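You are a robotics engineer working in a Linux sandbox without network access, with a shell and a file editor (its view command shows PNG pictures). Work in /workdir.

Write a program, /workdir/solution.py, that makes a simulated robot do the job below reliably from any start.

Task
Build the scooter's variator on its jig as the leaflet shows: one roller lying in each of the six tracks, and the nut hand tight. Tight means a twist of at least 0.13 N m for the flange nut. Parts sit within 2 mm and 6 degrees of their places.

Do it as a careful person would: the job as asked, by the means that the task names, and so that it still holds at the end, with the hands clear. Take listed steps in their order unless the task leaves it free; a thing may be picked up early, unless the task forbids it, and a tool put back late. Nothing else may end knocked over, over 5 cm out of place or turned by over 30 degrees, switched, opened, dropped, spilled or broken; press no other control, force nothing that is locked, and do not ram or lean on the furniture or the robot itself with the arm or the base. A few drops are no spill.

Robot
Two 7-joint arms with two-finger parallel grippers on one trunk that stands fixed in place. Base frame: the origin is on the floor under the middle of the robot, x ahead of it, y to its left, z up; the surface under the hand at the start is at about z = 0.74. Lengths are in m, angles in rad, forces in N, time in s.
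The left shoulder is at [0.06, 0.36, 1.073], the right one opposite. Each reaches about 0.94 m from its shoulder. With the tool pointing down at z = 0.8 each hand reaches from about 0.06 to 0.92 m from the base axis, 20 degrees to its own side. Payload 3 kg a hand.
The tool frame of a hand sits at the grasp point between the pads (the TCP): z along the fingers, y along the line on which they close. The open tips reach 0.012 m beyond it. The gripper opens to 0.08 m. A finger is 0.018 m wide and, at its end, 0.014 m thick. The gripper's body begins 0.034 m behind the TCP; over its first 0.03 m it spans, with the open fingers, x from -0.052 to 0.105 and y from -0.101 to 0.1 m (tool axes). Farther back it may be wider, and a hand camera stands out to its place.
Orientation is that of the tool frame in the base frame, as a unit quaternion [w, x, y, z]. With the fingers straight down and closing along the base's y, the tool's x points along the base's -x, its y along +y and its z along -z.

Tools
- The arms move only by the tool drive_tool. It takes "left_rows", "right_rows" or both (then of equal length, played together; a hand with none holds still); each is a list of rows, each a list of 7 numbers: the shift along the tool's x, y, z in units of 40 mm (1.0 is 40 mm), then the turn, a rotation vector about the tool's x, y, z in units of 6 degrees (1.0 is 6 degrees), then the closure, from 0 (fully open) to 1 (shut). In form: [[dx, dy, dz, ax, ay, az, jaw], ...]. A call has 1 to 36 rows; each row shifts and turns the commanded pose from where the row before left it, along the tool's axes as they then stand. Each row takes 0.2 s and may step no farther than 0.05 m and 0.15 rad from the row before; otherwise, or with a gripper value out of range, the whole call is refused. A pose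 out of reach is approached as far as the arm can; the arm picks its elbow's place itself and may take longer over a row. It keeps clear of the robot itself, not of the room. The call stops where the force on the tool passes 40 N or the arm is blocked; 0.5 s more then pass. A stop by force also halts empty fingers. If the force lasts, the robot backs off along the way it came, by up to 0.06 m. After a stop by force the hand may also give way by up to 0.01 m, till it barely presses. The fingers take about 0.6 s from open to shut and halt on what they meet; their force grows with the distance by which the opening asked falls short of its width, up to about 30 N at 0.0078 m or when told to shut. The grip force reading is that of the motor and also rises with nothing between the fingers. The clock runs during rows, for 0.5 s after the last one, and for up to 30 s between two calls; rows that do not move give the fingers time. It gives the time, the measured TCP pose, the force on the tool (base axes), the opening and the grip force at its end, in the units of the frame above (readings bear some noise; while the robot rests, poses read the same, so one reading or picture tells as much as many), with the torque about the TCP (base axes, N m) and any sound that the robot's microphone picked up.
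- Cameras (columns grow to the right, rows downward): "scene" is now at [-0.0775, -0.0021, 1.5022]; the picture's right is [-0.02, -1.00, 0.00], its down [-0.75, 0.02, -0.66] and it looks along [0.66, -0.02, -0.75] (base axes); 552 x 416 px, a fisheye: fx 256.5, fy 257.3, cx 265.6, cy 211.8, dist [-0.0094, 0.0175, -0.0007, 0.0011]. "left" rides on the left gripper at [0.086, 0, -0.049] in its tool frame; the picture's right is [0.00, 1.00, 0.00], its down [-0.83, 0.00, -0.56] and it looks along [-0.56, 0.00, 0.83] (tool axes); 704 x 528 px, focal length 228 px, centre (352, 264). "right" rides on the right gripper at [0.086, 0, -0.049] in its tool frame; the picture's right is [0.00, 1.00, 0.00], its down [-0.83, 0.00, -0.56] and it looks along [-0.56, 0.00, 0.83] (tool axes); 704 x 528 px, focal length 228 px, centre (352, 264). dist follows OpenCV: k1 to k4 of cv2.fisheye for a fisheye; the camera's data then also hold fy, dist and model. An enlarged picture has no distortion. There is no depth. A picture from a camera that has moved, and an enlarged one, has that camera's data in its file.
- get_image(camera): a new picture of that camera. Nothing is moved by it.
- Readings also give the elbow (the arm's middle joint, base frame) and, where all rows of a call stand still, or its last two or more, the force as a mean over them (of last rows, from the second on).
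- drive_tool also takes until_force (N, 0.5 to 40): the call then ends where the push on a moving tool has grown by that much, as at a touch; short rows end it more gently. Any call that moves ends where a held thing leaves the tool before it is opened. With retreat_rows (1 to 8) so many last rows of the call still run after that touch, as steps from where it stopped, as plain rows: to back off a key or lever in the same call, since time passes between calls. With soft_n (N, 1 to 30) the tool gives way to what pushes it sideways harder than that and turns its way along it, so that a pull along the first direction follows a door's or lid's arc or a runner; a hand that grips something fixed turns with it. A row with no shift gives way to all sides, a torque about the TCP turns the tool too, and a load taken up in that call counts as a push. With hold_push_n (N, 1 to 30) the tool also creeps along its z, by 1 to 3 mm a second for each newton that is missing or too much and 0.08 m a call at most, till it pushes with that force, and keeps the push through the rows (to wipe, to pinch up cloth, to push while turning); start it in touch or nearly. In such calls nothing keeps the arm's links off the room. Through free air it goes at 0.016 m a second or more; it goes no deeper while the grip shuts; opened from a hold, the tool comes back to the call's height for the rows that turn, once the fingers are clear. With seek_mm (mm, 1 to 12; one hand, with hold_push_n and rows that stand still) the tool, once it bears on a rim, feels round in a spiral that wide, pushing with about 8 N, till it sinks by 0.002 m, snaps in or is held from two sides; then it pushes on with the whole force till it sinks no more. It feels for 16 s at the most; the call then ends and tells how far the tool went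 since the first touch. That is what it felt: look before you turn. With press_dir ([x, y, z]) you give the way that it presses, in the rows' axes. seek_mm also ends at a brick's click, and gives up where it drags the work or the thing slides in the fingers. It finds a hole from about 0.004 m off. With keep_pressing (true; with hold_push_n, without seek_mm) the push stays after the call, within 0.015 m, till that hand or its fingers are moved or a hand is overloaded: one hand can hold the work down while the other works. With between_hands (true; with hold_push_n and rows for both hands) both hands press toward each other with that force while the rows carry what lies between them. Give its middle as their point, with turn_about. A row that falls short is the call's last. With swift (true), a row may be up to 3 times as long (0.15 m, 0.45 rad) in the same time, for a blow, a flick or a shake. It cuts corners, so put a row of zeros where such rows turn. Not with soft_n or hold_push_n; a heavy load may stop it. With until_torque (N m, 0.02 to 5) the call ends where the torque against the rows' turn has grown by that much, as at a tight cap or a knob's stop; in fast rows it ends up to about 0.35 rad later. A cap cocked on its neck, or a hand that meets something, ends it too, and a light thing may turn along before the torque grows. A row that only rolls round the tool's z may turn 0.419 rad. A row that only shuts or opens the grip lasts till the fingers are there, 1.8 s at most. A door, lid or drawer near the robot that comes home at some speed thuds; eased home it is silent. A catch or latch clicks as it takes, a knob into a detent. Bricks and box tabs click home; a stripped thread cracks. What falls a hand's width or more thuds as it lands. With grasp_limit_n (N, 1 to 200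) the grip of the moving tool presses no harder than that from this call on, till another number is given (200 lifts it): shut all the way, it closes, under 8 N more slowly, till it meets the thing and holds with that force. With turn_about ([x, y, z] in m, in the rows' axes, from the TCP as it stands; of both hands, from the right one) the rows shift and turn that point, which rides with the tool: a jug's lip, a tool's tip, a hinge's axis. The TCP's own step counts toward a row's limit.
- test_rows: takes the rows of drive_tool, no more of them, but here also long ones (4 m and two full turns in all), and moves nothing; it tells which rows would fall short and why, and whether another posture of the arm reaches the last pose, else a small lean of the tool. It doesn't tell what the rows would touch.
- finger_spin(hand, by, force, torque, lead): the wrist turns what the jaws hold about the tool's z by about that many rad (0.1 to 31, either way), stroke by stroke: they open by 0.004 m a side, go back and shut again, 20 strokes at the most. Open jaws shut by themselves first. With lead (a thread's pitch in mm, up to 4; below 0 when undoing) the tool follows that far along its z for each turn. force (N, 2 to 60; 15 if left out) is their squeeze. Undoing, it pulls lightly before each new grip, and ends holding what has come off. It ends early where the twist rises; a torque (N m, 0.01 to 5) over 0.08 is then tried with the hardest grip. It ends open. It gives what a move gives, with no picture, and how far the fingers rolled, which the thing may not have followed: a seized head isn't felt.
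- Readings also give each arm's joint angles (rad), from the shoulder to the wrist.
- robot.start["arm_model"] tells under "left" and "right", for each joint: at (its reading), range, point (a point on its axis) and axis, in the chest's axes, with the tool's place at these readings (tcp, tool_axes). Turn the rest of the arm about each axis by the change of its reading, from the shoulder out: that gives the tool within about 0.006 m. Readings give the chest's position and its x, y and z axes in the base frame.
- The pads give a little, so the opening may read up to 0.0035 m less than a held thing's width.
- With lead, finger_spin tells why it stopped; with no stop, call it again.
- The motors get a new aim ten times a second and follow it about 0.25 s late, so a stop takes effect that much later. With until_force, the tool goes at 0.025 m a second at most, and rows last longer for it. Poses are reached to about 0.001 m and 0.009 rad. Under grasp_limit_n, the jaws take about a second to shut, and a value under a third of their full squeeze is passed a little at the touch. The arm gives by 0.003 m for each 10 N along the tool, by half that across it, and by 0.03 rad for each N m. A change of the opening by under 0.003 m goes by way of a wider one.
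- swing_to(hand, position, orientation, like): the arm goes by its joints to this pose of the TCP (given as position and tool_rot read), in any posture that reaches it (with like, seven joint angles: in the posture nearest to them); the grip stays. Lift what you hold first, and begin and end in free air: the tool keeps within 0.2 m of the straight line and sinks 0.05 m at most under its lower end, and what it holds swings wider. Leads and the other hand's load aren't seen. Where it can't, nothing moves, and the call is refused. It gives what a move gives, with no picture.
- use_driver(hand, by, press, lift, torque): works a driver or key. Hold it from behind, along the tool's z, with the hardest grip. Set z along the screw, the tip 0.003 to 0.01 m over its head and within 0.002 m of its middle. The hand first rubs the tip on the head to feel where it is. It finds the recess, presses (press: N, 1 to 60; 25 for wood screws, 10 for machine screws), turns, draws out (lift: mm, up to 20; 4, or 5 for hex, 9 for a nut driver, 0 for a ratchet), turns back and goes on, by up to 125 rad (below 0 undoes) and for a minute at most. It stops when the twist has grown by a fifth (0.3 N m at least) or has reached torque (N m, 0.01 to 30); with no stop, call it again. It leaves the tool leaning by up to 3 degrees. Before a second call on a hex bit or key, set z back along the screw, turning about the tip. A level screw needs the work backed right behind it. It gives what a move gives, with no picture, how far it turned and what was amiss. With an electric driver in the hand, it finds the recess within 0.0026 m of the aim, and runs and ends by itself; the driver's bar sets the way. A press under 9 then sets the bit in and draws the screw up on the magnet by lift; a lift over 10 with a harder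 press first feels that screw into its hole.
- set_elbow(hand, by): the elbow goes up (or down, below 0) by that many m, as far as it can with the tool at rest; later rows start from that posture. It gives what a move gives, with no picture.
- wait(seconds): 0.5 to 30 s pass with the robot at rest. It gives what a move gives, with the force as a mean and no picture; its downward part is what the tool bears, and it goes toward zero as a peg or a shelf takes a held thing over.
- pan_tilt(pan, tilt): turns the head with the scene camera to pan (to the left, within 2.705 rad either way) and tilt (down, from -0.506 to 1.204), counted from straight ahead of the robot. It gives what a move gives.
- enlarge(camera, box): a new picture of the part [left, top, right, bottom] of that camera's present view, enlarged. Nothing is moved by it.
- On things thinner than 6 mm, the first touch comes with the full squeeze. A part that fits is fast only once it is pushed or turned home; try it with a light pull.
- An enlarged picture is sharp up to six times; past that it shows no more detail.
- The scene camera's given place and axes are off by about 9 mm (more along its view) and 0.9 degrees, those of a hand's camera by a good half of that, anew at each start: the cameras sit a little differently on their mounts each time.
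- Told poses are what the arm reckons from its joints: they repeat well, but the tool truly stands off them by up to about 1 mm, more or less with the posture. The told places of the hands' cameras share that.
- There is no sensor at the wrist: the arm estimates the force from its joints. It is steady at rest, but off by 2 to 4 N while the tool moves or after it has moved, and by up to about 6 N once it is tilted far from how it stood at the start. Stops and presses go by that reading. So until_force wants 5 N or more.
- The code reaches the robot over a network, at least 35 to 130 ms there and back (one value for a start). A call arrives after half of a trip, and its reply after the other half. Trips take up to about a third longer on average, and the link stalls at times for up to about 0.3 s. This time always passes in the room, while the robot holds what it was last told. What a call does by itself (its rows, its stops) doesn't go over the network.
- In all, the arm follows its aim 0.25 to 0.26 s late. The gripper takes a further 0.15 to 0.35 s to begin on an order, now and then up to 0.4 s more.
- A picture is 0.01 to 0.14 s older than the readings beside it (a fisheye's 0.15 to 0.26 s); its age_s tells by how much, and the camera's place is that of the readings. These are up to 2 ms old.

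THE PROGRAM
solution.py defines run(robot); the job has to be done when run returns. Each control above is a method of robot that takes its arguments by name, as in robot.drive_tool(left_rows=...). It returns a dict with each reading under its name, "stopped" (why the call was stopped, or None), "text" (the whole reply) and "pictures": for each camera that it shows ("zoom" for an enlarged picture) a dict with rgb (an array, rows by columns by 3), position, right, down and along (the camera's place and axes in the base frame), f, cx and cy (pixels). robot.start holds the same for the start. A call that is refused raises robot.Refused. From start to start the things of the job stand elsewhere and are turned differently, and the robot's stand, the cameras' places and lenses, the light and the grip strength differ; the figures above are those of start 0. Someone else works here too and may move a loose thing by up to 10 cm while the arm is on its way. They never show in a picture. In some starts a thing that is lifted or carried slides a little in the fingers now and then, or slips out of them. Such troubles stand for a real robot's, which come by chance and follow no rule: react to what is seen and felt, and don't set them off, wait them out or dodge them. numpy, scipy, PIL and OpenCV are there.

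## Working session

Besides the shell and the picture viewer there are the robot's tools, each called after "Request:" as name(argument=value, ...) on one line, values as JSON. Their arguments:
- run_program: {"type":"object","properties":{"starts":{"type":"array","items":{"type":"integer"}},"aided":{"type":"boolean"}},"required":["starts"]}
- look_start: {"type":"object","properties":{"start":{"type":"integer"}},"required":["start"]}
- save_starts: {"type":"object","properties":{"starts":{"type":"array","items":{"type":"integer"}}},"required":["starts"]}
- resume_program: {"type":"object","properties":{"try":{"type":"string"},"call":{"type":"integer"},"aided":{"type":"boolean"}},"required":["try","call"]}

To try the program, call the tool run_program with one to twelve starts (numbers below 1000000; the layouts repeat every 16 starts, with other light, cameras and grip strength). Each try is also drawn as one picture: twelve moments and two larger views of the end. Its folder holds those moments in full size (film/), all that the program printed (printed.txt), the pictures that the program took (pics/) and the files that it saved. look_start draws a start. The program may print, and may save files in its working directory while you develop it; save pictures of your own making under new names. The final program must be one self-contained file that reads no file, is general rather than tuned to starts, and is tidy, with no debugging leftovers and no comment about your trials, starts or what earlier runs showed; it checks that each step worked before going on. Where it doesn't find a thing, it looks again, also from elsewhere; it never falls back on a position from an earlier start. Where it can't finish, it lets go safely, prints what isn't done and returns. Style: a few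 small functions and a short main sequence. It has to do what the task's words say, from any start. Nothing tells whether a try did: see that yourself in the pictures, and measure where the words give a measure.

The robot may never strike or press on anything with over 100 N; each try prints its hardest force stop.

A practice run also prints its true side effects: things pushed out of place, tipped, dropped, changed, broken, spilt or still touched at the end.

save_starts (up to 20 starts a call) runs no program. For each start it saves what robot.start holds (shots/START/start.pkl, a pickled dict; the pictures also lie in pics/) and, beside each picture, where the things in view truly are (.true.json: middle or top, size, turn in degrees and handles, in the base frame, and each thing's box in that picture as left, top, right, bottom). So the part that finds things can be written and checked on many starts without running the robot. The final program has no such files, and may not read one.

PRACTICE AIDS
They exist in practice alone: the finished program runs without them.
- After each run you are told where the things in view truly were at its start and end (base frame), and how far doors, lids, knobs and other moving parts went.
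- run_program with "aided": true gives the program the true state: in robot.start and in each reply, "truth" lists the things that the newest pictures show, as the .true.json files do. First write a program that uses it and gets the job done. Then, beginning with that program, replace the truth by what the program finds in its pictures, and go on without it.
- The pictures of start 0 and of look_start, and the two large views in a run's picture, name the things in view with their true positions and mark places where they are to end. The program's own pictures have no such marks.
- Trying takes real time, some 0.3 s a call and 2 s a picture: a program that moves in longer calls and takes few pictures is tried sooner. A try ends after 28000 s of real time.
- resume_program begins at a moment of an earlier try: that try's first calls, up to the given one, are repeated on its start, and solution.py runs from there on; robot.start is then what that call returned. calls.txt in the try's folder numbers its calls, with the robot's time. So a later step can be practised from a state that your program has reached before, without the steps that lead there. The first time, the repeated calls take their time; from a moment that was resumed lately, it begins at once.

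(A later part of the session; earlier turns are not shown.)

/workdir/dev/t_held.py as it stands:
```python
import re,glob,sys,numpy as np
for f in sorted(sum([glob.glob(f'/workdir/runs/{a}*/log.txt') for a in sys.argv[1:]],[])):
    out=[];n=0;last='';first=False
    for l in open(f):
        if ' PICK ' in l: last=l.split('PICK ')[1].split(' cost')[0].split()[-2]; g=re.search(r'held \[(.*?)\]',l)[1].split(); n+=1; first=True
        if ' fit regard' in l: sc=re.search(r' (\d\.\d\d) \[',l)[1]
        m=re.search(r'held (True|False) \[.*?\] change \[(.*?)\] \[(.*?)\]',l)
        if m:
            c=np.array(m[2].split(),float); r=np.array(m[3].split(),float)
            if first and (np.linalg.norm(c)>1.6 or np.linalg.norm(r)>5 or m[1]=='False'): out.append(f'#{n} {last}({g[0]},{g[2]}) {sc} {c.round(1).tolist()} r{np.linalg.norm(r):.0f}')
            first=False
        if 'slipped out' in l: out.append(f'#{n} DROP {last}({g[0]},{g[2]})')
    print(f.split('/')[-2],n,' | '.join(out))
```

Request:
run_program(starts=[128,129,130,131,132,133,134,135,136,137,138,139])

```text
start 128: the program ran to its end; ended at 714 s after 398 calls; force stops 1, the hardest at 40 N; side effects: none; picture: runs/041_start128/film.png
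truly, at the start (base frame, m): dark shim middle [0.554, 0.353, 0.763], turned -86.0 degrees; steel sleeve middle [0.658, 0.434, 0.754], turned 30.0 degrees; sliding sheave middle [0.656, 0.33, 0.771], turned -86.0 degrees; ramp plate middle [0.661, 0.195, 0.77], turned -86.0 degrees; bright washer middle [0.563, 0.224, 0.763], turned -86.0 degrees; roller weight middle [0.511, -0.388, 0.748], turned 154.0 degrees; roller weight middle [0.524, -0.195, 0.748], turned -29.0 degrees; roller weight middle [0.606, -0.306, 0.76], turned 102.0 degrees; roller weight middle [0.739, -0.196, 0.76], turned 149.0 degrees; roller weight middle [0.52, -0.35, 0.748], turned 170.0 degrees; roller weight middle [0.706, -0.304, 0.76], turned 156.0 degrees; guide bush middle [0.564, -0.299, 0.759], turned 157.0 degrees; guide bush middle [0.671, -0.122, 0.747], turned -77.0 degrees; guide bush middle [0.551, -0.096, 0.747], turned 28.0 degrees; flange nut middle [0.614, 0.061, 0.747], turned -14.0 degrees; sheave board middle [0.621, 0.257, 0.753], turned -86.0 degrees
truly, at the end (base frame, m): dark shim middle [0.715, -0.01, 0.788], turned 141.0 degrees; steel sleeve middle [0.715, -0.01, 0.803], turned 32.0 degrees; sliding sheave middle [0.715, -0.01, 0.808], turned -91.0 degrees; ramp plate middle [0.711, -0.01, 0.823], turned -91.0 degrees; bright washer middle [0.715, -0.01, 0.831], turned -130.0 degrees; roller weight middle [0.696, -0.02, 0.807], turned -152.0 degrees; roller weight middle [0.734, 0.001, 0.807], turned 30.0 degrees; roller weight middle [0.733, -0.021, 0.807], turned 148.0 degrees; roller weight middle [0.716, 0.012, 0.807], turned -90.0 degrees; guide bush middle [0.732, 0.019, 0.821], turned -172.0 degrees; guide bush middle [0.731, -0.039, 0.821],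 turned -66.0 degrees; guide bush middle [0.682, -0.009, 0.821], turned 62.0 degrees; flange nut middle [0.715, -0.01, 0.839], turned -38.0 degrees; roller board middle [0.64, -0.285, 0.749], turned -90.0 degrees; sheave board middle [0.621, 0.257, 0.753], turned -86.0 degrees
sim 712 real 1299 cpu 48 nudge-shim stage-roller nudge-bush

start 129: the program ran to its end; ended at 1140 s after 529 calls; force stops 0; side effects: none; picture: runs/041_start129/film.png
truly, at the start (base frame, m): dark shim middle [0.63, 0.365, 0.763], turned -90.0 degrees; steel sleeve middle [0.733, 0.404, 0.766], turned 103.0 degrees; sliding sheave middle [0.73, 0.335, 0.772], turned -90.0 degrees; ramp plate middle [0.726, 0.2, 0.771], turned -90.0 degrees; bright washer middle [0.63, 0.235, 0.763], turned -90.0 degrees; roller weight middle [0.644, -0.29, 0.76], turned 129.0 degrees; roller weight middle [0.72, -0.257, 0.76], turned 50.0 degrees; roller weight middle [0.617, -0.44, 0.746], turned 150.0 degrees; roller weight middle [0.579, -0.274, 0.746], turned -98.0 degrees; roller weight middle [0.571, -0.29, 0.746], turned -118.0 degrees; roller weight middle [0.807, -0.167, 0.748], turned 134.0 degrees; guide bush middle [0.628, 0.002, 0.747], turned -99.0 degrees; guide bush middle [0.692, -0.171, 0.759], turned -84.0 degrees; guide bush middle [0.638, -0.051, 0.747], turned 93.0 degrees; flange nut middle [0.57, 0.18, 0.747], turned -168.0 degrees; roller board middle [0.69, -0.285, 0.749], turned -90.0 degrees
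truly, at the end (base frame, m): dark shim middle [0.766, -0.01, 0.788], turned -139.0 degrees; steel sleeve middle [0.765, -0.01, 0.803], turned -34.0 degrees; sliding sheave middle [0.765, -0.01, 0.808], turned -88.0 degrees; ramp plate middle [0.767, -0.006, 0.823], turned 151.0 degrees; bright washer middle [0.765, -0.01, 0.831], turned 91.0 degrees; roller weight middle [0.767, -0.031, 0.807], turned -89.0 degrees; roller weight middle [0.747, -0.021, 0.807], turned -148.0 degrees; roller weight middle [0.784, -0.02, 0.807], turned -28.0 degrees; roller weight middle [0.765, 0.012, 0.807], turned 92.0 degrees; roller weight middle [0.747, 0.001, 0.807], turned 153.0 degrees; roller weight middle [0.784, 0.002, 0.807], turned 31.0 degrees; guide bush middle [0.732, -0.01, 0.821], turned -128.0 degrees; guide bush middle [0.781, 0.019, 0.821], turned 51.0 degrees; guide bush middle [0.783, -0.038, 0.821], turned -143.0 degrees; flange nut middle [0.765, -0.01, 0.839], turned 177.0 degrees; roller board middle [0.69, -0.285, 0.749], turned -90.0 degrees
sim 1139 real 1912 cpu 101 nudge-shim stage-roller stage-roller turn shove stage-roller [529 Setback: the roller has slipped out of the fingers.] stage-roller turn stage-roller nudge-bush [828 Setback: the guide bush does not sit in its place.]

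start 130: the program ran to its end; ended at 1154 s after 589 calls; force stops 0; side effects: none; picture: runs/041_start130/film.png
truly, at the start (base frame, m): dark shim middle [0.61, 0.309, 0.763], turned -90.0 degrees; steel sleeve middle [0.597, 0.409, 0.754], turned 156.0 degrees; sliding sheave middle [0.719, 0.38, 0.762], turned 174.0 degrees; ramp plate middle [0.706, 0.143, 0.77], turned -90.0 degrees; bright washer middle [0.61, 0.179, 0.763], turned -90.0 degrees; roller weight middle [0.569, -0.274, 0.748], turned -99.0 degrees; roller weight middle [0.611, -0.372, 0.76], turned -1.0 degrees; roller weight middle [0.828, -0.228, 0.748], turned -70.0 degrees; roller weight middle [0.586, -0.516, 0.748], turned -88.0 degrees; roller weight middle [0.714, -0.219, 0.76], turned -133.0 degrees; roller weight middle [0.562, -0.228, 0.748], turned -131.0 degrees; guide bush middle [0.696, -0.289, 0.759], turned -88.0 degrees; guide bush middle [0.544, -0.395, 0.747], turned -165.0 degrees; guide bush middle [0.74, -0.185, 0.747], turned -3.0 degrees; flange nut middle [0.819, 0.115, 0.747], turned -79.0 degrees; sheave board middle [0.67, 0.209, 0.753], turned -90.0 degrees
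truly, at the end (base frame, m): dark shim middle [0.765, -0.06, 0.788], turned -81.0 degrees; steel sleeve middle [0.765, -0.059, 0.803], turned 96.0 degrees; sliding sheave middle [0.765, -0.059, 0.808], turned 152.0 degrees; ramp plate middle [0.767, -0.056, 0.823], turned 150.0 degrees; bright washer middle [0.765, -0.06, 0.831], turned -136.0 degrees; roller weight middle [0.765, -0.037, 0.807], turned -89.0 degrees; roller weight middle [0.783, -0.048, 0.807], turned -149.0 degrees; roller weight middle [0.784, -0.069, 0.807], turned -28.0 degrees; roller weight middle [0.766, -0.08, 0.807], turned 92.0 degrees; roller weight middle [0.747, -0.071, 0.807], turned 31.0 degrees; guide bush middle [0.732, -0.059, 0.821], turned 7.0 degrees; guide bush middle [0.782, -0.087, 0.821], turned -38.0 degrees; guide bush middle [0.781, -0.03, 0.821], turned 7.0 degrees; flange nut middle [0.765, -0.06, 0.839], turned 151.0 degrees; roller board middle [0.69, -0.335, 0.749], turned -90.0 degrees
sim 1153 real 2099 cpu 80 [104 Setback: the dark shim has slipped out of the fingers.] [210 Setback: the sliding sheave has slipped out of the fingers.] turn turn turn turn [540 Setback: the roller does not go into its track.] turn turn stage-nut [812 Setback: the flange nut has slipped out of the fingers.] stage-nut [848 Setback: something is in the way of the fingers at the flange nut.] stage-nut stage-nut [913 Setback: the flange nut has slipped out of the fingers.] stage-nut stage-nut

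start 131: the program ran to its end; ended at 1230 s after 597 calls; force stops 0; side effects: none; picture: runs/041_start131/film.png
truly, at the start (base frame, m): dark shim middle [0.68, 0.365, 0.763], turned -90.0 degrees; steel sleeve middle [0.75, 0.433, 0.754], turned -23.0 degrees; sliding sheave middle [0.78, 0.335, 0.772], turned -90.0 degrees; ramp plate middle [0.776, 0.2, 0.771], turned -90.0 degrees; bright washer middle [0.68, 0.235, 0.763], turned -90.0 degrees; roller weight middle [0.679, -0.454, 0.748], turned -125.0 degrees; roller weight middle [0.656, -0.396, 0.76], turned 80.0 degrees; roller weight middle [0.675, -0.171, 0.76], turned 37.0 degrees; roller weight middle [0.768, -0.153, 0.76], turned -26.0 degrees; roller weight middle [0.632, -0.434, 0.748], turned 179.0 degrees; roller weight middle [0.609, -0.287, 0.748], turned -120.0 degrees; guide bush middle [0.714, -0.247, 0.759], turned 178.0 degrees; guide bush middle [0.705, -0.119, 0.747], turned -148.0 degrees; guide bush middle [0.712, -0.299, 0.759], turned -13.0 degrees; flange nut middle [0.599, 0.095, 0.747], turned -168.0 degrees; sheave board middle [0.74, 0.265, 0.753], turned -90.0 degrees
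truly, at the end (base frame, m): dark shim middle [0.812, -0.008, 0.788], turned -95.0 degrees; steel sleeve middle [0.812, -0.007, 0.803], turned 67.0 degrees; sliding sheave middle [0.813, -0.007, 0.808], turned -86.0 degrees; ramp plate middle [0.815, -0.011, 0.823], turned 33.0 degrees; bright washer middle [0.813, -0.007, 0.831], turned 124.0 degrees; roller weight middle [0.831, 0.005, 0.807], turned -146.0 degrees; roller weight middle [0.815, -0.029, 0.807], turned 94.0 degrees; roller weight middle [0.811, 0.014, 0.807], turned -85.0 degrees; roller weight middle [0.832, -0.016, 0.807], turned 154.0 degrees; roller weight middle [0.795, -0.02, 0.807], turned -146.0 degrees; guide bush middle [0.78, -0.009, 0.821], turned -5.0 degrees; guide bush middle [0.828, 0.022, 0.821], turned -176.0 degrees; guide bush middle [0.831, -0.035, 0.821], turned 145.0 degrees; flange nut middle [0.812, -0.007, 0.839], turned -120.0 degrees
sim 1228 real 2124 cpu 77 nudge-shim turn stage-roller [370 Setback: something is in the way of the fingers at the sheave.] turn stage-roller turn stage-roller turn stage-roller turn [854 Setback: something is in the way of the fingers at the sheave.] turn

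start 132: the program ran to its end; ended at 1348 s after 657 calls; force stops 0; side effects: none; picture: runs/041_start132/film.png
truly, at the start (base frame, m): dark shim middle [0.68, 0.415, 0.763], turned -90.0 degrees; steel sleeve middle [0.618, 0.254, 0.754], turned 94.0 degrees; sliding sheave middle [0.76, 0.488, 0.762], turned -100.0 degrees; ramp plate middle [0.776, 0.25, 0.771], turned -90.0 degrees; bright washer middle [0.68, 0.285, 0.763], turned -90.0 degrees; roller weight middle [0.756, -0.41, 0.748], turned -109.0 degrees; roller weight middle [0.604, -0.093, 0.748], turned 36.0 degrees; roller weight middle [0.771, -0.372, 0.76], turned -8.0 degrees; roller weight middle [0.658, -0.133, 0.76], turned -46.0 degrees; roller weight middle [0.658, -0.023, 0.748], turned 7.0 degrees; roller weight middle [0.713, -0.08, 0.748], turned -18.0 degrees; guide bush middle [0.595, -0.257, 0.747], turned 14.0 degrees; guide bush middle [0.711, -0.118, 0.759], turned -140.0 degrees; guide bush middle [0.791, -0.06, 0.747], turned -172.0 degrees; flange nut middle [0.61, -0.012, 0.747], turned 0.0 degrees; roller board middle [0.74, -0.235, 0.749], turned -90.0 degrees
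truly, at the end (base frame, m): dark shim middle [0.815, 0.04, 0.788], turned -129.0 degrees; steel sleeve middle [0.815, 0.04, 0.803], turned 76.0 degrees; sliding sheave middle [0.815, 0.04, 0.808], turned 29.0 degrees; ramp plate middle [0.811, 0.04, 0.823], turned -92.0 degrees; bright washer middle [0.815, 0.041, 0.831], turned 135.0 degrees; roller weight middle [0.815, 0.018, 0.807], turned -91.0 degrees; roller weight middle [0.834, 0.05, 0.807], turned 28.0 degrees; roller weight middle [0.796, 0.03, 0.807], turned 27.0 degrees; roller weight middle [0.797, 0.051, 0.807], turned 149.0 degrees; roller weight middle [0.816, 0.061, 0.807], turned 88.0 degrees; roller weight middle [0.834, 0.029, 0.807], turned -32.0 degrees; guide bush middle [0.833, 0.068, 0.821], turned 116.0 degrees; guide bush middle [0.831, 0.011, 0.821], turned -54.0 degrees; guide bush middle [0.782, 0.041, 0.821], turned 31.0 degrees; flange nut middle [0.815, 0.04, 0.839], turned -179.0 degrees; sheave board middle [0.74, 0.315, 0.753], turned -90.0 degrees
sim 1347 real 2293 cpu 97 turn turn [335 Setback: the fingers missed the roller.] turn stage-roller turn stage-roller turn stage-bush [708 Setback: the guide bush has shifted in the fingers.] [768 Setback: the guide bush has shifted in the fingers.] [814 Setback: the guide bush has shifted in the fingers.] turn turn stage-bush turn turn turn

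start 133: the program ran to its end; ended at 852 s after 418 calls; force stops 0; side effects: none; picture: runs/041_start133/film.png
truly, at the start (base frame, m): dark shim middle [0.576, 0.369, 0.763], turned -95.0 degrees; steel sleeve middle [0.664, 0.109, 0.754], turned -98.0 degrees; sliding sheave middle [0.566, 0.456, 0.759], turned 163.0 degrees; ramp plate middle [0.658, 0.197, 0.77], turned -95.0 degrees; bright washer middle [0.565, 0.239, 0.763], turned -95.0 degrees; roller weight middle [0.618, -0.02, 0.748], turned -26.0 degrees; roller weight middle [0.549, -0.372, 0.76], turned -48.0 degrees; roller weight middle [0.648, -0.349, 0.76], turned 177.0 degrees; roller weight middle [0.75, -0.216, 0.748], turned -153.0 degrees; roller weight middle [0.507, -0.226, 0.748], turned 8.0 degrees; roller weight middle [0.71, -0.422, 0.76], turned 6.0 degrees; guide bush middle [0.493, -0.269, 0.747], turned 57.0 degrees; guide bush middle [0.499, -0.005, 0.747], turned -47.0 degrees; guide bush middle [0.507, -0.378, 0.747], turned -116.0 degrees; flange nut middle [0.705, 0.414, 0.75], turned 176.0 degrees; roller board middle [0.64, -0.285, 0.749], turned -90.0 degrees
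truly, at the end (base frame, m): dark shim middle [0.715, -0.009, 0.788], turned 133.0 degrees; steel sleeve middle [0.715, -0.01, 0.803], turned -89.0 degrees; sliding sheave middle [0.715, -0.01, 0.808], turned 150.0 degrees; ramp plate middle [0.711, -0.01, 0.823], turned -90.0 degrees; bright washer middle [0.715, -0.009, 0.831], turned -35.0 degrees; roller weight middle [0.696, 0.001, 0.807], turned 150.0 degrees; roller weight middle [0.734, -0.021, 0.807], turned -33.0 degrees; roller weight middle [0.716, 0.011, 0.807], turned -90.0 degrees; roller weight middle [0.734, 0.001, 0.807], turned -150.0 degrees; roller weight middle [0.696, -0.02, 0.807], turned -150.0 degrees; roller weight middle [0.715, -0.032, 0.807], turned -88.0 degrees; guide bush middle [0.732, 0.018, 0.821], turned 37.0 degrees; guide bush middle [0.682, -0.01, 0.821], turned -24.0 degrees; guide bush middle [0.731, -0.039, 0.821], turned -7.0 degrees; flange nut middle [0.715, -0.01, 0.839], turned 106.0 degrees; roller board middle [0.64, -0.285, 0.749], turned -90.0 degrees
sim 851 real 1593 cpu 66 shove stage-roller nudge-bush nudge-bush stage-nut

start 134: the program ran to its end; ended at 1766 s after 1069 calls; force stops 0; side effects: va nut on the floor; picture: runs/041_start134/film.png
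truly, at the start (base frame, m): dark shim middle [0.68, 0.265, 0.763], turned -90.0 degrees; steel sleeve middle [0.679, 0.351, 0.754], turned -8.0 degrees; sliding sheave middle [0.762, 0.337, 0.762], turned -19.0 degrees; ramp plate middle [0.776, 0.1, 0.771], turned -90.0 degrees; bright washer middle [0.68, 0.135, 0.763], turned -90.0 degrees; roller weight middle [0.664, -0.052, 0.748], turned 28.0 degrees; roller weight middle [0.633, -0.551, 0.748], turned -121.0 degrees; roller weight middle [0.752, -0.339, 0.76], turned 46.0 degrees; roller weight middle [0.62, -0.243, 0.748], turned 170.0 degrees; roller weight middle [0.754, -0.488, 0.76], turned 177.0 degrees; roller weight middle [0.697, -0.212, 0.748], turned 133.0 degrees; guide bush middle [0.816, -0.261, 0.759], turned -36.0 degrees; guide bush middle [0.653, -0.093, 0.747], turned -109.0 degrees; guide bush middle [0.596, -0.492, 0.747], turned -73.0 degrees; flange nut middle [0.687, -0.13, 0.747], turned -167.0 degrees; sheave board middle [0.74, 0.165, 0.753], turned -90.0 degrees
truly, at the end (base frame, m): dark shim middle [0.815, -0.11, 0.788], turned -89.0 degrees; steel sleeve middle [0.815, -0.11, 0.803], turned -126.0 degrees; sliding sheave middle [0.815, -0.111, 0.808], turned -89.0 degrees; ramp plate middle [0.817, -0.107, 0.823], turned 151.0 degrees; bright washer middle [0.815, -0.11, 0.831], turned -103.0 degrees; roller weight middle [0.834, -0.1, 0.807], turned -150.0 degrees; roller weight middle [0.815, -0.132, 0.807], turned -89.0 degrees; roller weight middle [0.815, -0.089, 0.807], turned -89.0 degrees; roller weight middle [0.796, -0.121, 0.807], turned 31.0 degrees; guide bush middle [0.832, -0.139, 0.822], turned 4.0 degrees; guide bush middle [0.782, -0.111, 0.822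], turned -130.0 degrees; guide bush middle [0.831, -0.082, 0.822], turned 36.0 degrees; flange nut middle [-1.079, 0.506, 0.007], turned -126.0 degrees; roller board middle [0.74, -0.385, 0.749], turned -90.0 degrees
sim 1766 real 2452 cpu 115 [134 Setback: the fingers missed the steel sleeve.] stage-sheave turn turn [453 Setback: the roller has shifted in the fingers.] [496 Setback: the roller has shifted in the fingers.] turn nudge-bush turn turn [835 Setback: the flange nut has slipped out of the fingers.] [966 Setback: no flange nut is to be seen.] [1098 Setback: no flange nut is to be seen.] [1231 Setback: no flange nut is to be seen.] [1365 Setback: no flange nut is to be seen.] [1498 Setback: no flange nut is to be seen.] [1631 Setback: no flange nut is to be seen.] [1763 Setback: no flange nut is to be seen.] [1763 Not done: the nut is not tight; parts not built in: flange nut (1).]

start 135: the program ran to its end; ended at 793 s after 427 calls; force stops 1, the hardest at 40 N; side effects: none; picture: runs/041_start135/film.png
truly, at the start (base frame, m): dark shim middle [0.53, 0.415, 0.763], turned -90.0 degrees; steel sleeve middle [0.508, 0.024, 0.754], turned 41.0 degrees; sliding sheave middle [0.63, 0.385, 0.772], turned -90.0 degrees; ramp plate middle [0.626, 0.25, 0.771], turned -90.0 degrees; bright washer middle [0.53, 0.285, 0.763], turned -90.0 degrees; roller weight middle [0.457, 0.07, 0.748], turned -174.0 degrees; roller weight middle [0.475, -0.25, 0.748], turned -59.0 degrees; roller weight middle [0.467, -0.331, 0.748], turned 45.0 degrees; roller weight middle [0.573, -0.326, 0.76], turned -2.0 degrees; roller weight middle [0.67, -0.22, 0.76], turned 1.0 degrees; roller weight middle [0.547, -0.397, 0.748], turned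 -51.0 degrees; guide bush middle [0.456, -0.179, 0.747], turned 26.0 degrees; guide bush middle [0.62, -0.099, 0.759], turned -14.0 degrees; guide bush middle [0.539, -0.372, 0.759], turned -80.0 degrees; flange nut middle [0.457, 0.305, 0.747], turned -20.0 degrees; roller board middle [0.59, -0.235, 0.749], turned -90.0 degrees
truly, at the end (base frame, m): dark shim middle [0.665, 0.04, 0.788], turned -127.0 degrees; steel sleeve middle [0.665, 0.04, 0.803], turned 27.0 degrees; sliding sheave middle [0.665, 0.041, 0.808], turned -89.0 degrees; ramp plate middle [0.661, 0.04, 0.823], turned -90.0 degrees; bright washer middle [0.665, 0.04, 0.831], turned -129.0 degrees; roller weight middle [0.646, 0.051, 0.807], turned -28.0 degrees; roller weight middle [0.647, 0.03, 0.807], turned -149.0 degrees; roller weight middle [0.684, 0.03, 0.807], turned -30.0 degrees; roller weight middle [0.666, 0.019, 0.807], turned 90.0 degrees; guide bush middle [0.632, 0.04, 0.821], turned 68.0 degrees; guide bush middle [0.682, 0.012, 0.821], turned -7.0 degrees; guide bush middle [0.681, 0.07, 0.821], turned -55.0 degrees; flange nut middle [0.665, 0.04, 0.839], turned -100.0 degrees; sheave board middle [0.589, 0.315, 0.753], turned -90.0 degrees; white wiping cloth middle [0.778, 0.571, 0.763], its own corners [[0.792, 0.48, 0.741], [0.804, 0.565, 0.741], [0.785, 0.655, 0.741], [0.775, 0.498, 0.749]], 18% lying open; roller board middle [0.59, -0.235, 0.749], turned -90.0 degrees
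sim 792 real 1415 cpu 56 [106 Setback: the dark shim has slipped out of the fingers.] nudge-sheave turn stage-roller turn turn

start 136: the program ran to its end; ended at 831 s after 434 calls; force stops 0; side effects: none; picture: runs/041_start136/film.png
truly, at the start (base frame, m): dark shim middle [0.57, 0.306, 0.763], turned -93.0 degrees; steel sleeve middle [0.51, -0.064, 0.754], turned 24.0 degrees; sliding sheave middle [0.668, 0.271, 0.771], turned -93.0 degrees; ramp plate middle [0.657, 0.137, 0.77], turned -93.0 degrees; bright washer middle [0.563, 0.177, 0.763], turned -93.0 degrees; roller weight middle [0.651, -0.416, 0.76], turned -115.0 degrees; roller weight middle [0.548, -0.403, 0.76], turned -124.0 degrees; roller weight middle [0.504, -0.436, 0.748], turned -179.0 degrees; roller weight middle [0.597, -0.247, 0.76], turned 0.0 degrees; roller weight middle [0.77, -0.274, 0.748], turned -116.0 degrees; roller weight middle [0.613, -0.564, 0.748], turned -90.0 degrees; guide bush middle [0.572, -0.495, 0.759], turned -114.0 degrees; guide bush middle [0.667, -0.554, 0.747], turned 18.0 degrees; guide bush middle [0.517, -0.286, 0.747], turned 88.0 degrees; flange nut middle [0.572, -0.2, 0.747], turned -100.0 degrees; roller board middle [0.64, -0.385, 0.749], turned -90.0 degrees
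truly, at the end (base frame, m): dark shim middle [0.715, -0.11, 0.788], turned 53.0 degrees; steel sleeve middle [0.715, -0.11, 0.803], turned -32.0 degrees; sliding sheave middle [0.714, -0.109, 0.808], turned 151.0 degrees; ramp plate middle [0.711, -0.11, 0.823], turned -89.0 degrees; bright washer middle [0.715, -0.11, 0.831], turned -120.0 degrees; roller weight middle [0.733, -0.12, 0.807], turned 150.0 degrees; roller weight middle [0.732, -0.098, 0.807], turned 32.0 degrees; roller weight middle [0.696, -0.12, 0.807], turned 30.0 degrees; guide bush middle [0.731, -0.138, 0.821], turned -83.0 degrees; guide bush middle [0.73, -0.08, 0.821], turned 38.0 degrees; guide bush middle [0.681, -0.11, 0.821], turned 116.0 degrees; flange nut middle [0.715, -0.11, 0.839], turned -139.0 degrees; roller board middle [0.64, -0.385, 0.749], turned -90.0 degrees
sim 830 real 1681 cpu 60 nudge-shim turn stage-roller nudge-bush turn [648 Setback: the flange nut has slipped out of the fingers.] [669 Setback: the flange nut has slipped out of the fingers.]

start 137: the program ran to its end; ended at 1168 s after 581 calls; force stops 0; side effects: none; picture: runs/041_start137/film.png
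truly, at the start (base frame, m): dark shim middle [0.696, 0.376, 0.763], turned -91.0 degrees; steel sleeve middle [0.811, 0.291, 0.766], turned -14.0 degrees; sliding sheave middle [0.764, 0.463, 0.759], turned 168.0 degrees; ramp plate middle [0.791, 0.21, 0.77], turned -91.0 degrees; bright washer middle [0.695, 0.246, 0.763], turned -91.0 degrees; roller weight middle [0.871, -0.152, 0.76], turned -125.0 degrees; roller weight middle [0.714, -0.111, 0.748], turned 179.0 degrees; roller weight middle [0.841, -0.254, 0.76], turned -47.0 degrees; roller weight middle [0.831, -0.423, 0.76], turned -176.0 degrees; roller weight middle [0.764, -0.184, 0.76], turned -179.0 degrees; roller weight middle [0.647, -0.234, 0.748], turned 146.0 degrees; guide bush middle [0.738, -0.402, 0.759], turned -119.0 degrees; guide bush middle [0.648, -0.415, 0.747], turned 137.0 degrees; guide bush middle [0.763, -0.088, 0.747], turned 56.0 degrees; flange nut middle [0.69, 0.024, 0.747], turned 156.0 degrees; roller board middle [0.79, -0.285, 0.749], turned -90.0 degrees
truly, at the end (base frame, m): dark shim middle [0.865, -0.01, 0.788], turned -152.0 degrees; steel sleeve middle [0.865, -0.01, 0.803], turned -72.0 degrees; sliding sheave middle [0.865, -0.01, 0.808], turned 32.0 degrees; ramp plate middle [0.867, -0.006, 0.823], turned 151.0 degrees; bright washer middle [0.865, -0.01, 0.831], turned 133.0 degrees; roller weight middle [0.865, 0.012, 0.807], turned 91.0 degrees; roller weight middle [0.847, -0.021, 0.807], turned -148.0 degrees; roller weight middle [0.884, -0.02, 0.807], turned -29.0 degrees; roller weight middle [0.883, 0.001, 0.807], turned 31.0 degrees; roller weight middle [0.846, 0.0, 0.807], turned -28.0 degrees; roller weight middle [0.866, -0.031,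 0.807], turned -86.0 degrees; guide bush middle [0.881, 0.019, 0.821], turned -4.0 degrees; guide bush middle [0.832, -0.01, 0.821], turned -45.0 degrees; guide bush middle [0.882, -0.038, 0.821], turned -126.0 degrees; flange nut middle [0.865, -0.01, 0.839], turned -163.0 degrees
sim 1164 real 2070 cpu 83 turn turn turn turn turn turn stage-roller stage-plate nudge-plate turn turn turn turn turn

start 138: the program ran to its end; ended at 932 s after 466 calls; force stops 0; side effects: none; picture: runs/041_start138/film.png
truly, at the start (base frame, m): dark shim middle [0.658, 0.252, 0.763], turned -90.0 degrees; steel sleeve middle [0.656, -0.039, 0.754], turned -22.0 degrees; sliding sheave middle [0.758, 0.222, 0.771], turned -90.0 degrees; ramp plate middle [0.753, 0.087, 0.77], turned -90.0 degrees; bright washer middle [0.658, 0.122, 0.763], turned -90.0 degrees; roller weight middle [0.628, -0.295, 0.746], turned -90.0 degrees; roller weight middle [0.86, -0.311, 0.748], turned 160.0 degrees; roller weight middle [0.758, -0.513, 0.76], turned -51.0 degrees; roller weight middle [0.821, -0.233, 0.748], turned 73.0 degrees; roller weight middle [0.669, -0.423, 0.76], turned -180.0 degrees; roller weight middle [0.601, -0.268, 0.748], turned -130.0 degrees; guide bush middle [0.898, -0.285, 0.747], turned 82.0 degrees; guide bush middle [0.716, -0.17, 0.747], turned -95.0 degrees; guide bush middle [0.626, -0.404, 0.747], turned 68.0 degrees; flange nut middle [0.635, -0.148, 0.747], turned -137.0 degrees; roller board middle [0.74, -0.385, 0.749], turned -90.0 degrees
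truly, at the end (base frame, m): dark shim middle [0.815, -0.11, 0.788], turned -10.0 degrees; steel sleeve middle [0.815, -0.11, 0.803], turned -130.0 degrees; sliding sheave middle [0.815, -0.11, 0.808], turned 151.0 degrees; ramp plate middle [0.817, -0.106, 0.823], turned 150.0 degrees; bright washer middle [0.815, -0.11, 0.831], turned -93.0 degrees; roller weight middle [0.797, -0.099, 0.807], turned 151.0 degrees; roller weight middle [0.815, -0.088, 0.807], turned 92.0 degrees; roller weight middle [0.834, -0.098, 0.807], turned 33.0 degrees; roller weight middle [0.797, -0.12, 0.807], turned 32.0 degrees; roller weight middle [0.816, -0.131, 0.807], turned 91.0 degrees; roller weight middle [0.834, -0.12, 0.807], turned -29.0 degrees; guide bush middle [0.832, -0.081, 0.821], turned 172.0 degrees; guide bush middle [0.783, -0.11, 0.821], turned -85.0 degrees; guide bush middle [0.832, -0.138, 0.821], turned -143.0 degrees; flange nut middle [0.815, -0.11, 0.839], turned -21.0 degrees; roller board middle [0.74, -0.385, 0.749], turned -90.0 degrees
sim 931 real 1623 cpu 47 stage-sheave turn turn turn stage-roller turn shove stage-roller nudge-bush turn

start 139: the program ran to its end; ended at 755 s after 410 calls; force stops 0; side effects: none; picture: runs/041_start139/film.png
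truly, at the start (base frame, m): dark shim middle [0.505, 0.248, 0.763], turned -84.0 degrees; steel sleeve middle [0.61, 0.346, 0.754], turned -61.0 degrees; sliding sheave middle [0.608, 0.228, 0.771], turned -84.0 degrees; ramp plate middle [0.618, 0.094, 0.77], turned -84.0 degrees; bright washer middle [0.519, 0.119, 0.763], turned -84.0 degrees; roller weight middle [0.475, -0.321, 0.748], turned -94.0 degrees; roller weight middle [0.516, -0.417, 0.76], turned 129.0 degrees; roller weight middle [0.582, -0.421, 0.76], turned -34.0 degrees; roller weight middle [0.565, -0.552, 0.746], turned 142.0 degrees; roller weight middle [0.499, -0.088, 0.748], turned -26.0 degrees; roller weight middle [0.532, -0.22, 0.748], turned -47.0 degrees; guide bush middle [0.64, -0.512, 0.759], turned 41.0 degrees; guide bush middle [0.684, -0.252, 0.759], turned -151.0 degrees; guide bush middle [0.6, -0.258, 0.759], turned -151.0 degrees; flange nut middle [0.558, -0.079, 0.747], turned 17.0 degrees; sheave board middle [0.575, 0.155, 0.753], turned -84.0 degrees
truly, at the end (base frame, m): dark shim middle [0.665, -0.11, 0.788], turned -58.0 degrees; steel sleeve middle [0.665, -0.11, 0.803], turned -143.0 degrees; sliding sheave middle [0.665, -0.11, 0.808], turned -90.0 degrees; ramp plate middle [0.667, -0.106, 0.823], turned 150.0 degrees; bright washer middle [0.665, -0.11, 0.831], turned -144.0 degrees; roller weight middle [0.665, -0.131, 0.807], turned 90.0 degrees; roller weight middle [0.665, -0.089, 0.807], turned 88.0 degrees; roller weight middle [0.646, -0.121, 0.807], turned -152.0 degrees; roller weight middle [0.646, -0.099, 0.807], turned 150.0 degrees; guide bush middle [0.632, -0.11, 0.821], turned 83.0 degrees; guide bush middle [0.681, -0.139, 0.821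], turned 130.0 degrees; guide bush middle [0.681, -0.081, 0.821], turned -129.0 degrees; flange nut middle [0.665, -0.11, 0.839], turned 36.0 degrees; roller board middle [0.59, -0.385, 0.749], turned -90.0 degrees; white wiping cloth middle [0.778, 0.421, 0.763], its own corners [[0.792, 0.33, 0.741], [0.804, 0.415, 0.741], [0.785, 0.505, 0.741], [0.775, 0.348, 0.749]], 18% lying open
sim 754 real 1401 cpu 57 turn stage-roller nudge-bush nudge-bush turn turn
```

```bash
cd /workdir && grep -n "PICK flange" -A14 runs/041_start134/log.txt | cut -c1-260 | head -50; echo ------; for s in 128 135; do grep -n "STOP" runs/041_start$s/log.txt | grep -v "push on\|until\|torque" | cut -c1-330; done
```

```text
841: 826.2 c415  PICK flange nut right cost 2.55 w 19 lean 10 tip 10 -> lean 10 tip 10 goal [ 815.11 -109.51  838.  ] ax[0. 0. 1.] yaw 167.1 held [-0.99  0.   13.13] gz 105.0
842- 827.8 c416      r travel<pick<pick 4 [ 688.  -129.1  795.5] err [-0.28 -0.53  0.45] 0.3 gap 26.0 F [-0.8  1.7 -0.3] Mz 0.14 st 0.00 q 21 -23 57 -9 4 49 m-19  
843- 830.1 c417      r feel<pick<pick 8 [ 688.1 -128.3  760. ] err [-0.19  0.29 -0.05] 0.3 gap 26.0 F [-0.2 -1.6 -0.4] Mz 0.10 st 0.00 q 19 -25 54 -8 5 53 m-19  
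844- 831.2 c418      r set_gap<pick<pick 1 [ 688.2 -128.2  760.1] err [-0.09  0.39  0.05] 0.3 gap 18.3 F [ 0.3 -1.2 -0.2] Mz 0.16 st 0.00 q 19 -25 54 -8 5 53 m-19  
845- 832.6 c419      r move<pick<pick 4 [ 688.1 -128.3  780.3] err [-0.18  0.28  0.25] 0.3 gap 18.3 F [ 0.6 -0.2 -1.1] Mz 0.14 st 0.00 q 20 -24 55 -8 5 51 m-19  
846- 834.6 c420      r travel<carry<slide_on_shaft 27 [ 696.9 -128.2  831.6] err [-116.74  -19.02  -37.58] 115.4 gap 0.0 F [ 0.1 -0.6 -0.1] Mz 0.31 st 0.00 q 22 -24 59 -18 3 46 m-28 STOP RAISED ['heard: thud']
847- 834.6 c420  PRINT Setback: the flange nut has slipped out of the fingers.
848- 835.8 c421      r set_gap<let_go<clear_hands 1 [ 696.9 -128.   831.7] err [0.  0.2 0.1] 0.0 gap 8.0 F [-0.3 -0.6 -0.5] Mz 0.33 st 0.00 q 22 -24 59 -18 3 46 m-28  
849- 837.1 c422      r let_go<clear_hands<recover 4 [ 696.5 -127.9  876.5] err [-0.4  0.3 -0.1] 0.1 gap 8.0 F [-0.4  0.1 -0.6] Mz 0.12 st 0.00 q 23 -22 63 -19 2 42 m-28  
850- 840.7 c423      r travel<scan<recover 12 [ 725.1 -133.   962.2] err [-0.01 -0.05  0.03] 0.4 gap 80.0 F [-0.9 -2.3  0. ] Mz 0.08 st 0.00 q 17 -8 76 23 6 41 m17  
851- 840.7 c424    look 111 right scan [ 675.15 -128.49  740.  ] 125
852- 840.7 c425    look 112 right scan [ 825.15 -128.18  740.  ] 125
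853- 840.7 c425  scan -18.69 cpu 0.34 []
854- 843.3 c426      r travel<view_work<check_work 6 [ 808.5 -116.2  889.2] err [-0.43  0.22 -0.49] 0.2 gap 44.9 F [-0.8  0.9  0. ] Mz 0.09 st 0.72 q 16 -15 69 5 10 60 m-0  
855- 843.3 c427    look 113 right view_work [ 815.11 -109.51  812.  ] 52
------
110: 107.8 c69       l feel<lower<slide_on_shaft 10 [714.8 -10.9 835.5] err [ 0.4  -0.43 15.14] 0.3 gap 25.8 F [-0.1 -0.3  0.8] Mz -0.03 st 0.04 q 5 -17 54 -92 28 53 m-94 STOP stopped in row 8 (left hand): the force on the tool changed by as much as was asked; the commanded pose now lies on the row's line, as far along as the to
272: 252.1 c152      r feel<lay_roller<build_in 6 [729.6 -17.2 831.9] err [ 1.16 -0.31  4.04] 0.4 gap 11.7 F [-1.4 -1.1  1.2] Mz -0.04 st 0.66 q 11 2 72 52 18 62 m48 STOP stopped in row 6 (right hand): the force on the tool changed by as much as was asked; the commanded pose now lies on the row's line, as far along as the tool g
355: 311.5 c182      r set_gap<pick<pick 1 [ 512.3 -349.3  764.5] err [0.22 0.23 0.34] 0.5 gap 11.7 F [0.3 0.  1.8] Mz -0.12 st 0.00 q 6 7 34 1 -7 26 m-3 STOP stopped in row 1 (right hand): the force on the tool passed its limit at 40 N (the readings are from after the stop); the commanded pose is now the measured one 
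522: 446.1 c246      l feel<lower<plug_bush 3 [682.2 -11.  845.3] err [-1.15 -0.    4.5 ] 0.4 gap 14.6 F [-0.3 -0.1 -0.9] Mz 0.09 st 0.00 q 16 -15 51 10 19 48 m2 STOP stopped in row 3 (left hand): the force on the tool changed by as much as was asked; the commanded pose now lies on the row's line, as far along as the tool got 
531: 449.5 c250      l feel<lower<plug_bush 3 [683.9 -11.7 847. ] err [-0.25 -0.3   6.12] 0.4 gap 14.6 F [-1.8 -0.6  1.4] Mz 0.02 st 0.00 q 16 -15 52 10 19 48 m2 STOP stopped in row 3 (left hand): the force on the tool changed by as much as was asked; the commanded pose now lies on the row's line, as far along as the tool got 
543: 455.0 c256      l feel<lower<plug_bush 3 [681.7 -10.7 837.6] err [ 0.56 -0.31  5.61] 0.3 gap 14.6 F [-1.1 -2.1  0.3] Mz 0.18 st 0.00 q 15 -15 51 11 19 48 m3 STOP stopped in row 3 (left hand): the force on the tool changed by as much as was asked; the commanded pose now lies on the row's line, as far along as the tool got 
544: 466.7 c257      l press<lower<plug_bush 2 [680.9  -8.3 832. ] err [-0.33  2.06 -5.61] 1.2 gap 14.6 F [ 0.4 -0.9 -0.4] Mz -0.10 st 0.00 q 15 -15 49 11 19 48 m3 STOP stopped in row 2 (left hand): it sank and bears again, or is held from two sides; the commanded pose is now the measured one 
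665: 577.7 c323      r feel<lower<slide_on_shaft 3 [715.9  -9.  860. ] err [0.16 0.24 1.16] 0.2 gap 17.9 F [-0.8 -0.4  1.1] Mz 0.17 st 0.00 q 19 -17 57 5 15 51 m-4 STOP stopped in row 3 (right hand): the force on the tool changed by as much as was asked; the commanded pose now lies on the row's line, as far along as the tool got
102: 106.5 c66       l travel<carry<slide_on_shaft 17 [600.5 221.  847. ] err [-65.49 182.15  -9.77] 20.9 gap 0.0 F [-0.9 -2.3  0.8] Mz 0.09 st 0.00 q -19 10 47 -14 33 26 m-6 STOP RAISED 
122: 136.3 c81       l feel<pick<pick 8 [547.3 374.1 764.4] err [-0.92  0.65  2.21] 0.2 gap 34.0 F [ 0.7 -0.1  0.7] Mz 0.04 st 0.62 q 3 -5 16 1 -5 27 m-2 STOP stopped in row 8 (left hand): the force on the tool passed its limit at 40 N (the readings are from after the stop); the commanded pose is now the measured one 
185: 203.0 c119      l feel<lower<slide_on_shaft 15 [666.1  40.6 847.5] err [ 1.19  0.86 24.45] 0.2 gap 26.7 F [ 1.9 -0.8 -1.4] Mz -0.05 st 0.00 q 8 -7 47 34 21 40 m30 STOP stopped in row 11 (left hand): the force on the tool changed by as much as was asked; the commanded pose now lies on the row's line, as far along as the tool
194: 206.6 c123      l feel<lower<slide_on_shaft 8 [666.9  40.3 847.5] err [ 1.3   0.53 24.51] 0.3 gap 26.7 F [ 0.8 -0.6 -0.5] Mz 0.03 st 0.00 q 7 -8 43 35 21 39 m31 STOP stopped in row 4 (left hand): the force on the tool changed by as much as was asked; the commanded pose now lies on the row's line, as far along as the tool go
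203: 210.2 c127      l feel<lower<slide_on_shaft 8 [664.1  40.  846.6] err [ 0.7   0.32 23.68] 0.2 gap 26.7 F [ 1.5 -0.6 -1.7] Mz 0.13 st 0.00 q 7 -9 41 36 22 38 m32 STOP stopped in row 4 (left hand): the force on the tool changed by as much as was asked; the commanded pose now lies on the row's line, as far along as the tool go
634: 562.5 c309      r feel<lower<plug_bush 3 [689.5  64.3 836.9] err [0.91 0.17 6.19] 0.2 gap 14.5 F [-1.7  2.4  1.2] Mz -0.06 st 0.22 q 14 -14 57 -6 25 56 m-12 STOP stopped in row 3 (right hand): the force on the tool changed by as much as was asked; the commanded pose now lies on the row's line, as far along as the tool got 
635: 575.2 c310      r press<lower<plug_bush 2 [689.2  64.6 829.9] err [ 0.49  0.5  -7.01] 0.2 gap 14.0 F [-2.9  0.8  3.1] Mz 0.04 st 0.23 q 13 -14 57 -6 25 56 m-12 STOP stopped in row 2 (right hand): it sank and bears again, or is held from two sides; the commanded pose is now the measured one 
```

```bash
cd /workdir && python3 dev/t_held.py 041 2>&1 | tail -40
```

```text
041_start128 16 
041_start129 21 #3 sheave(-3.98,18.74) 0.76 [-0.4, 0.0, 2.8] r0 | #10 DROP roller(0.07,11.09) | #14 roller(12.2,13.6) 0.42 [0.0, -0.2, 1.9] r0 | #17 bush(0.,12.) 0.19 [-0.3, -0.0, 2.1] r3
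041_start130 22 #1 DROP shim(0.08,7.28) | #4 DROP sheave(-6.09,18.75) | #17 DROP nut(-0.,12.) | #19 nut(2.,13.5) 0.58 [-0.1, -0.0, 0.3] r9 | #20 DROP nut(-6.24,11.74) | #21 nut(-4.24,11.74) 0.71 [-1.0, 0.1, 0.8] r15 | #22 nut(0.73,10.23) 0.79 [-0.3, -0.2, 0.3] r21
041_start131 19 
041_start132 23 #16 bush(0.,12.) 0.31 [0.0, 0.0, 0.0] r0 | #17 bush(0.,12.) 0.30 [0.0, 0.0, 0.0] r0 | #18 bush(0.,12.) 0.28 [0.0, 0.0, 0.0] r0
041_start133 17 #16 nut(-7.,7.5) 0.74 [-0.7, 0.0, 0.2] r21 | #17 nut(2.85,12.35) 0.64 [-0.1, -0.2, 0.8] r36
041_start134 19 #5 sheave(-3.98,18.74) 0.77 [0.7, -0.2, 4.0] r4 | #10 roller(-12.2,13.6) 0.46 [0.0, -0.0, 2.6] r1 | #11 roller(-12.2,13.6) 0.50 [0.0, -0.0, 2.6] r1 | #19 DROP nut(-0.99,13.13)
041_start135 17 #1 DROP shim(0.14,6.73)
041_start136 18 #16 DROP nut(0.,9.5) | #17 DROP nut(2.,9.5)
041_start137 17 #13 bush(-3.97,12.92) 0.61 [1.0, 0.0, -1.2] r2 | #14 bush(-2.07,14.56) 0.64 [2.4, 0.4, 1.2] r2
041_start138 18 
041_start139 16 
```

```bash
cd /workdir && cat dev/t_held.py; ls runs | head -150 | tr '\n' ' '; for r in runs/0[2-4]*_start*; do grep -H "RAISED" $r/log.txt 2>/dev/null | cut -c6-210; done
```

```text
import re,glob,sys,numpy as np
for f in sorted(sum([glob.glob(f'/workdir/runs/{a}*/log.txt') for a in sys.argv[1:]],[])):
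    out=[];n=0;last='';first=False
    for l in open(f):
        if ' PICK ' in l: last=l.split('PICK ')[1].split(' cost')[0].split()[-2]; g=re.search(r'held \[(.*?)\]',l)[1].split(); n+=1; first=True
        if ' fit regard' in l: sc=re.search(r' (\d\.\d\d) \[',l)[1]
        m=re.search(r'held (True|False) \[.*?\] change \[(.*?)\] \[(.*?)\]',l)
        if m:
            c=np.array(m[2].split(),float); r=np.array(m[3].split(),float)
            if first and (np.linalg.norm(c)>1.6 or np.linalg.norm(r)>5 or m[1]=='False'): out.append(f'#{n} {last}({g[0]},{g[2]}) {sc} {c.round(1).tolist()} r{np.linalg.norm(r):.0f}')
            first=False
        if 'slipped out' in l: out.append(f'#{n} DROP {last}({g[0]},{g[2]})')
    print(f.split('/')[-2],n,' | '.join(out))
002_start1 003_start0 004_start0 005_start0 006_start0 007_start0 008_start0 009_start0 010_start0 011_start0 012_start0 013_start0 014_start0 015_start16 015_start20 015_start25 015_start29 016_start17 016_start18 016_start19 016_start21 016_start22 016_start23 016_start24 016_start26 016_start27 016_start28 016_start30 016_start31 017_start0 017_start15 017_start2 017_start7 018_start32 018_start39 018_start40 018_start41 018_start44 018_start47 019_start32 020_start32 021_start47 022_start39 023_start32 024_start47 025_start39 026_start39 027_start39 028_start100 028_start101 028_start102 028_start103 028_start104 028_start106 028_start107 028_start111 028_start96 028_start97 028_start98 028_start99 029_start101 030_start101 031_start101 032_start101 033_start101 034_start101 035_start106 036_start112 036_start113 036_start114 036_start115 036_start116 036_start117 036_start118 036_start121 036_start122 036_start124 036_start125 036_start126 037_start113 038_start121 039_start117 040_start117 041_start128 041_start129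 041_start130 041_start131 041_start132 041_start133 041_start134 041_start135 041_start136 041_start137 041_start138 041_start139 028_start111/log.txt: 254.6 c132      r travel<carry<lay_roller 16 [ 722.1 -121.1  860.3] err [ -30.6  -118.14   12.91] 6.4 gap 0.0 F [0.8 0.4 0.2] Mz 0.02 st 0.00 q 1 0 49 41 m41 STOP RAISED 
028_start97/log.txt: 180.0 c98       l travel<carry<slide_on_shaft 25 [748.2 156.8 869.4] err [-17.81 167.1  -11.54] 58.2 gap 0.0 F [-1.4  0.2 -1.1] Mz -0.15 st 0.00 q 0 -6 50 -99 m-99 STOP RAISED 
028_start99/log.txt: 740.5 c351      r travel<carry<slide_on_shaft 20 [711.3  40.6 853.9] err [-100.13   50.37  -13.41] 37.7 gap 0.0 F [-0.4  1.8  1.1] Mz -0.04 st 0.00 q 144 19 51 -117 m-99 STOP RAISED 
028_start99/log.txt: 905.9 c415      l travel<carry<slide_on_shaft 48 [660.9 -29.3 820.4] err [-151.93  -20.18  -47.47] 130.8 gap 0.0 F [ 0.9 -2.5 -0.7] Mz -0.24 st 0.00 q 35 -14 56 70 m52 STOP RAISED 
036_start112/log.txt: 443.7 c273      r travel<carry<set_down 22 [582.5  17.1 841.4] err [58.24 -7.59 54.33] 28.8 gap 0.0 F [-0.5  0.   0.3] Mz -0.08 st 0.00 q 25 -28 41 -33 m-46 STOP RAISED 
036_start112/log.txt: 611.2 c379      l travel<carry<set_down 26 [552.7  30.2 834.9] err [ 32.38 -10.99  46.48] 21.4 gap 0.0 F [1.1 0.8 1.6] Mz -0.23 st 0.00 q -13 6 33 -20 m-13 STOP RAISED 
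036_start115/log.txt: 222.5 c108      r travel<carry<lay_roller 32 [ 738.3 -230.4  854.2] err [ -62.48 -216.27    3.97] 69.1 gap 0.0 F [-0.7  0.3 -0.6] Mz 0.05 st 0.00 q 20 -20 34 -105 m-119 STOP RAISED 
036_start118/log.txt: 979.2 c562      r travel<carry<lay_roller 24 [ 766.  -111.5  876.5] err [-39.44 -13.37  25.7 ] 21.6 gap 0.0 F [-0.8 -2.4 -0.3] Mz 0.20 st 0.00 q -19 3 52 -87 m-79 STOP RAISED 
036_start118/log.txt:1615.9 c937      r move<pick<pick 4 [674.8 -36.  777.6] err [ 0.67 -0.68  0.11] 0.1 gap 0.0 F [-0.5 -1.7 -0.6] Mz -0.10 st 0.00 q -19 21 60 1 m11 STOP RAISED 
036_start121/log.txt: 667.9 c316      r travel<carry<set_down 7 [678.4 -40.8 786. ] err [ 0.36 -0.52  0.62] 0.3 gap 0.0 F [0.  0.  0.3] Mz 0.00 st 0.00 q 8 -9 42 2 m-3 STOP RAISED 
036_start126/log.txt: 396.9 c216      r travel<carry<lay_roller 30 [ 756.3 -292.9  955.3] err [  54.7  -139.43  104.87] 77.7 gap 0.0 F [-0.3  0.7  0.9] Mz 0.22 st 0.00 q -4 -12 70 -61 m-60 STOP RAISED ['he
039_start117/log.txt: 821.2 c93       r travel<carry<set_down 26 [ 780.2 -197.9  951.9] err [ 204.4  -175.28  170.8 ] 58.4 gap 0.0 F [ 0.3 -0.3 -0.3] Mz 0.03 st 0.00 q 24 -35 63 -85 -1 42 m-93 STOP RAISED 
039_start117/log.txt: 884.7 c118      l travel<carry<lay_roller 37 [656.6  21.2 865.9] err [-70.52  21.48  13.8 ] 86.0 gap 0.0 F [-1.1 -0.5  0.7] Mz 0.06 st 0.00 q 36 -19 56 -19 -1 47 m-37 STOP RAISED 
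041_start129/log.txt: 529.0 c236      l travel<carry<set_down 26 [615.5  25.8 818.7] err [ -6.91 -34.02  34.51] 11.9 gap 0.0 F [ 3.4  0.8 -1.8] Mz 0.29 st 0.28 q -24 -30 47 -46 60 44 m-37 STOP RAISED 
041_start130/log.txt: 104.5 c66       l travel<carry<slide_on_shaft 39 [623.5 283.2 817.3] err [-138.84  342.42  -39.07] 179.7 gap 0.0 F [ 1.3 -0.8  0. ] Mz -0.13 st 0.00 q -9 8 56 -12 15 34 m-8 STOP RAISE
041_start130/log.txt: 210.5 c117      l feel<lower<slide_on_shaft 15 [763.7 -60.7 870.6] err [-0.56 -0.8  45.51] 0.2 gap 0.0 F [ 0.2 -2.4  0.7] Mz -0.08 st 0.32 q 31 -50 50 -122 14 61 m-134 STOP RAISED 
041_start130/log.txt: 811.9 c431      l travel<carry<set_down 37 [694.8   2.7 818.5] err [65.81 60.3  35.11] 60.9 gap 0.0 F [ 2.  -2.  -0.4] Mz -0.09 st 0.00 q 9 -5 55 4 22 52 m-0 STOP RAISED 
041_start130/log.txt: 913.4 c476      l travel<carry<set_down 31 [622.9 -48.7 819.9] err [ 9.54 26.43 35.61] 138.1 gap 0.0 F [ 2.6 -2.   0.1] Mz -0.04 st 0.34 q -1 -53 59 -49 46 48 m-49 STOP RAISED 
041_start134/log.txt: 834.6 c420      r travel<carry<slide_on_shaft 27 [ 696.9 -128.2  831.6] err [-116.74  -19.02  -37.58] 115.4 gap 0.0 F [ 0.1 -0.6 -0.1] Mz 0.31 st 0.00 q 22 -24 59 -18 3 46 m-28 STOP R
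041_start135/log.txt: 106.5 c66       l travel<carry<slide_on_shaft 17 [600.5 221.  847. ] err [-65.49 182.15  -9.77] 20.9 gap 0.0 F [-0.9 -2.3  0.8] Mz 0.09 st 0.00 q -19 10 47 -14 33 26 m-6 STOP RAISED 
041_start136/log.txt: 648.1 c332      r travel<carry<slide_on_shaft 11 [ 707.9 -113.1  875.6] err [-6.54 -2.9   9.92] 0.9 gap 0.0 F [ 1.1 -0.1 -1.8] Mz 0.09 st 0.00 q 8 -7 50 -8 14 39 m-12 STOP RAISED 
041_start136/log.txt: 669.3 c345      r move<pick<pick 4 [ 591.4 -186.6  776.5] err [-0.19  0.08  0.12] 0.2 gap 0.0 F [ 2.2 -0.3 -0.4] Mz 0.01 st 0.25 q 9 -11 25 -22 8 32 m-30 STOP RAISED 
```

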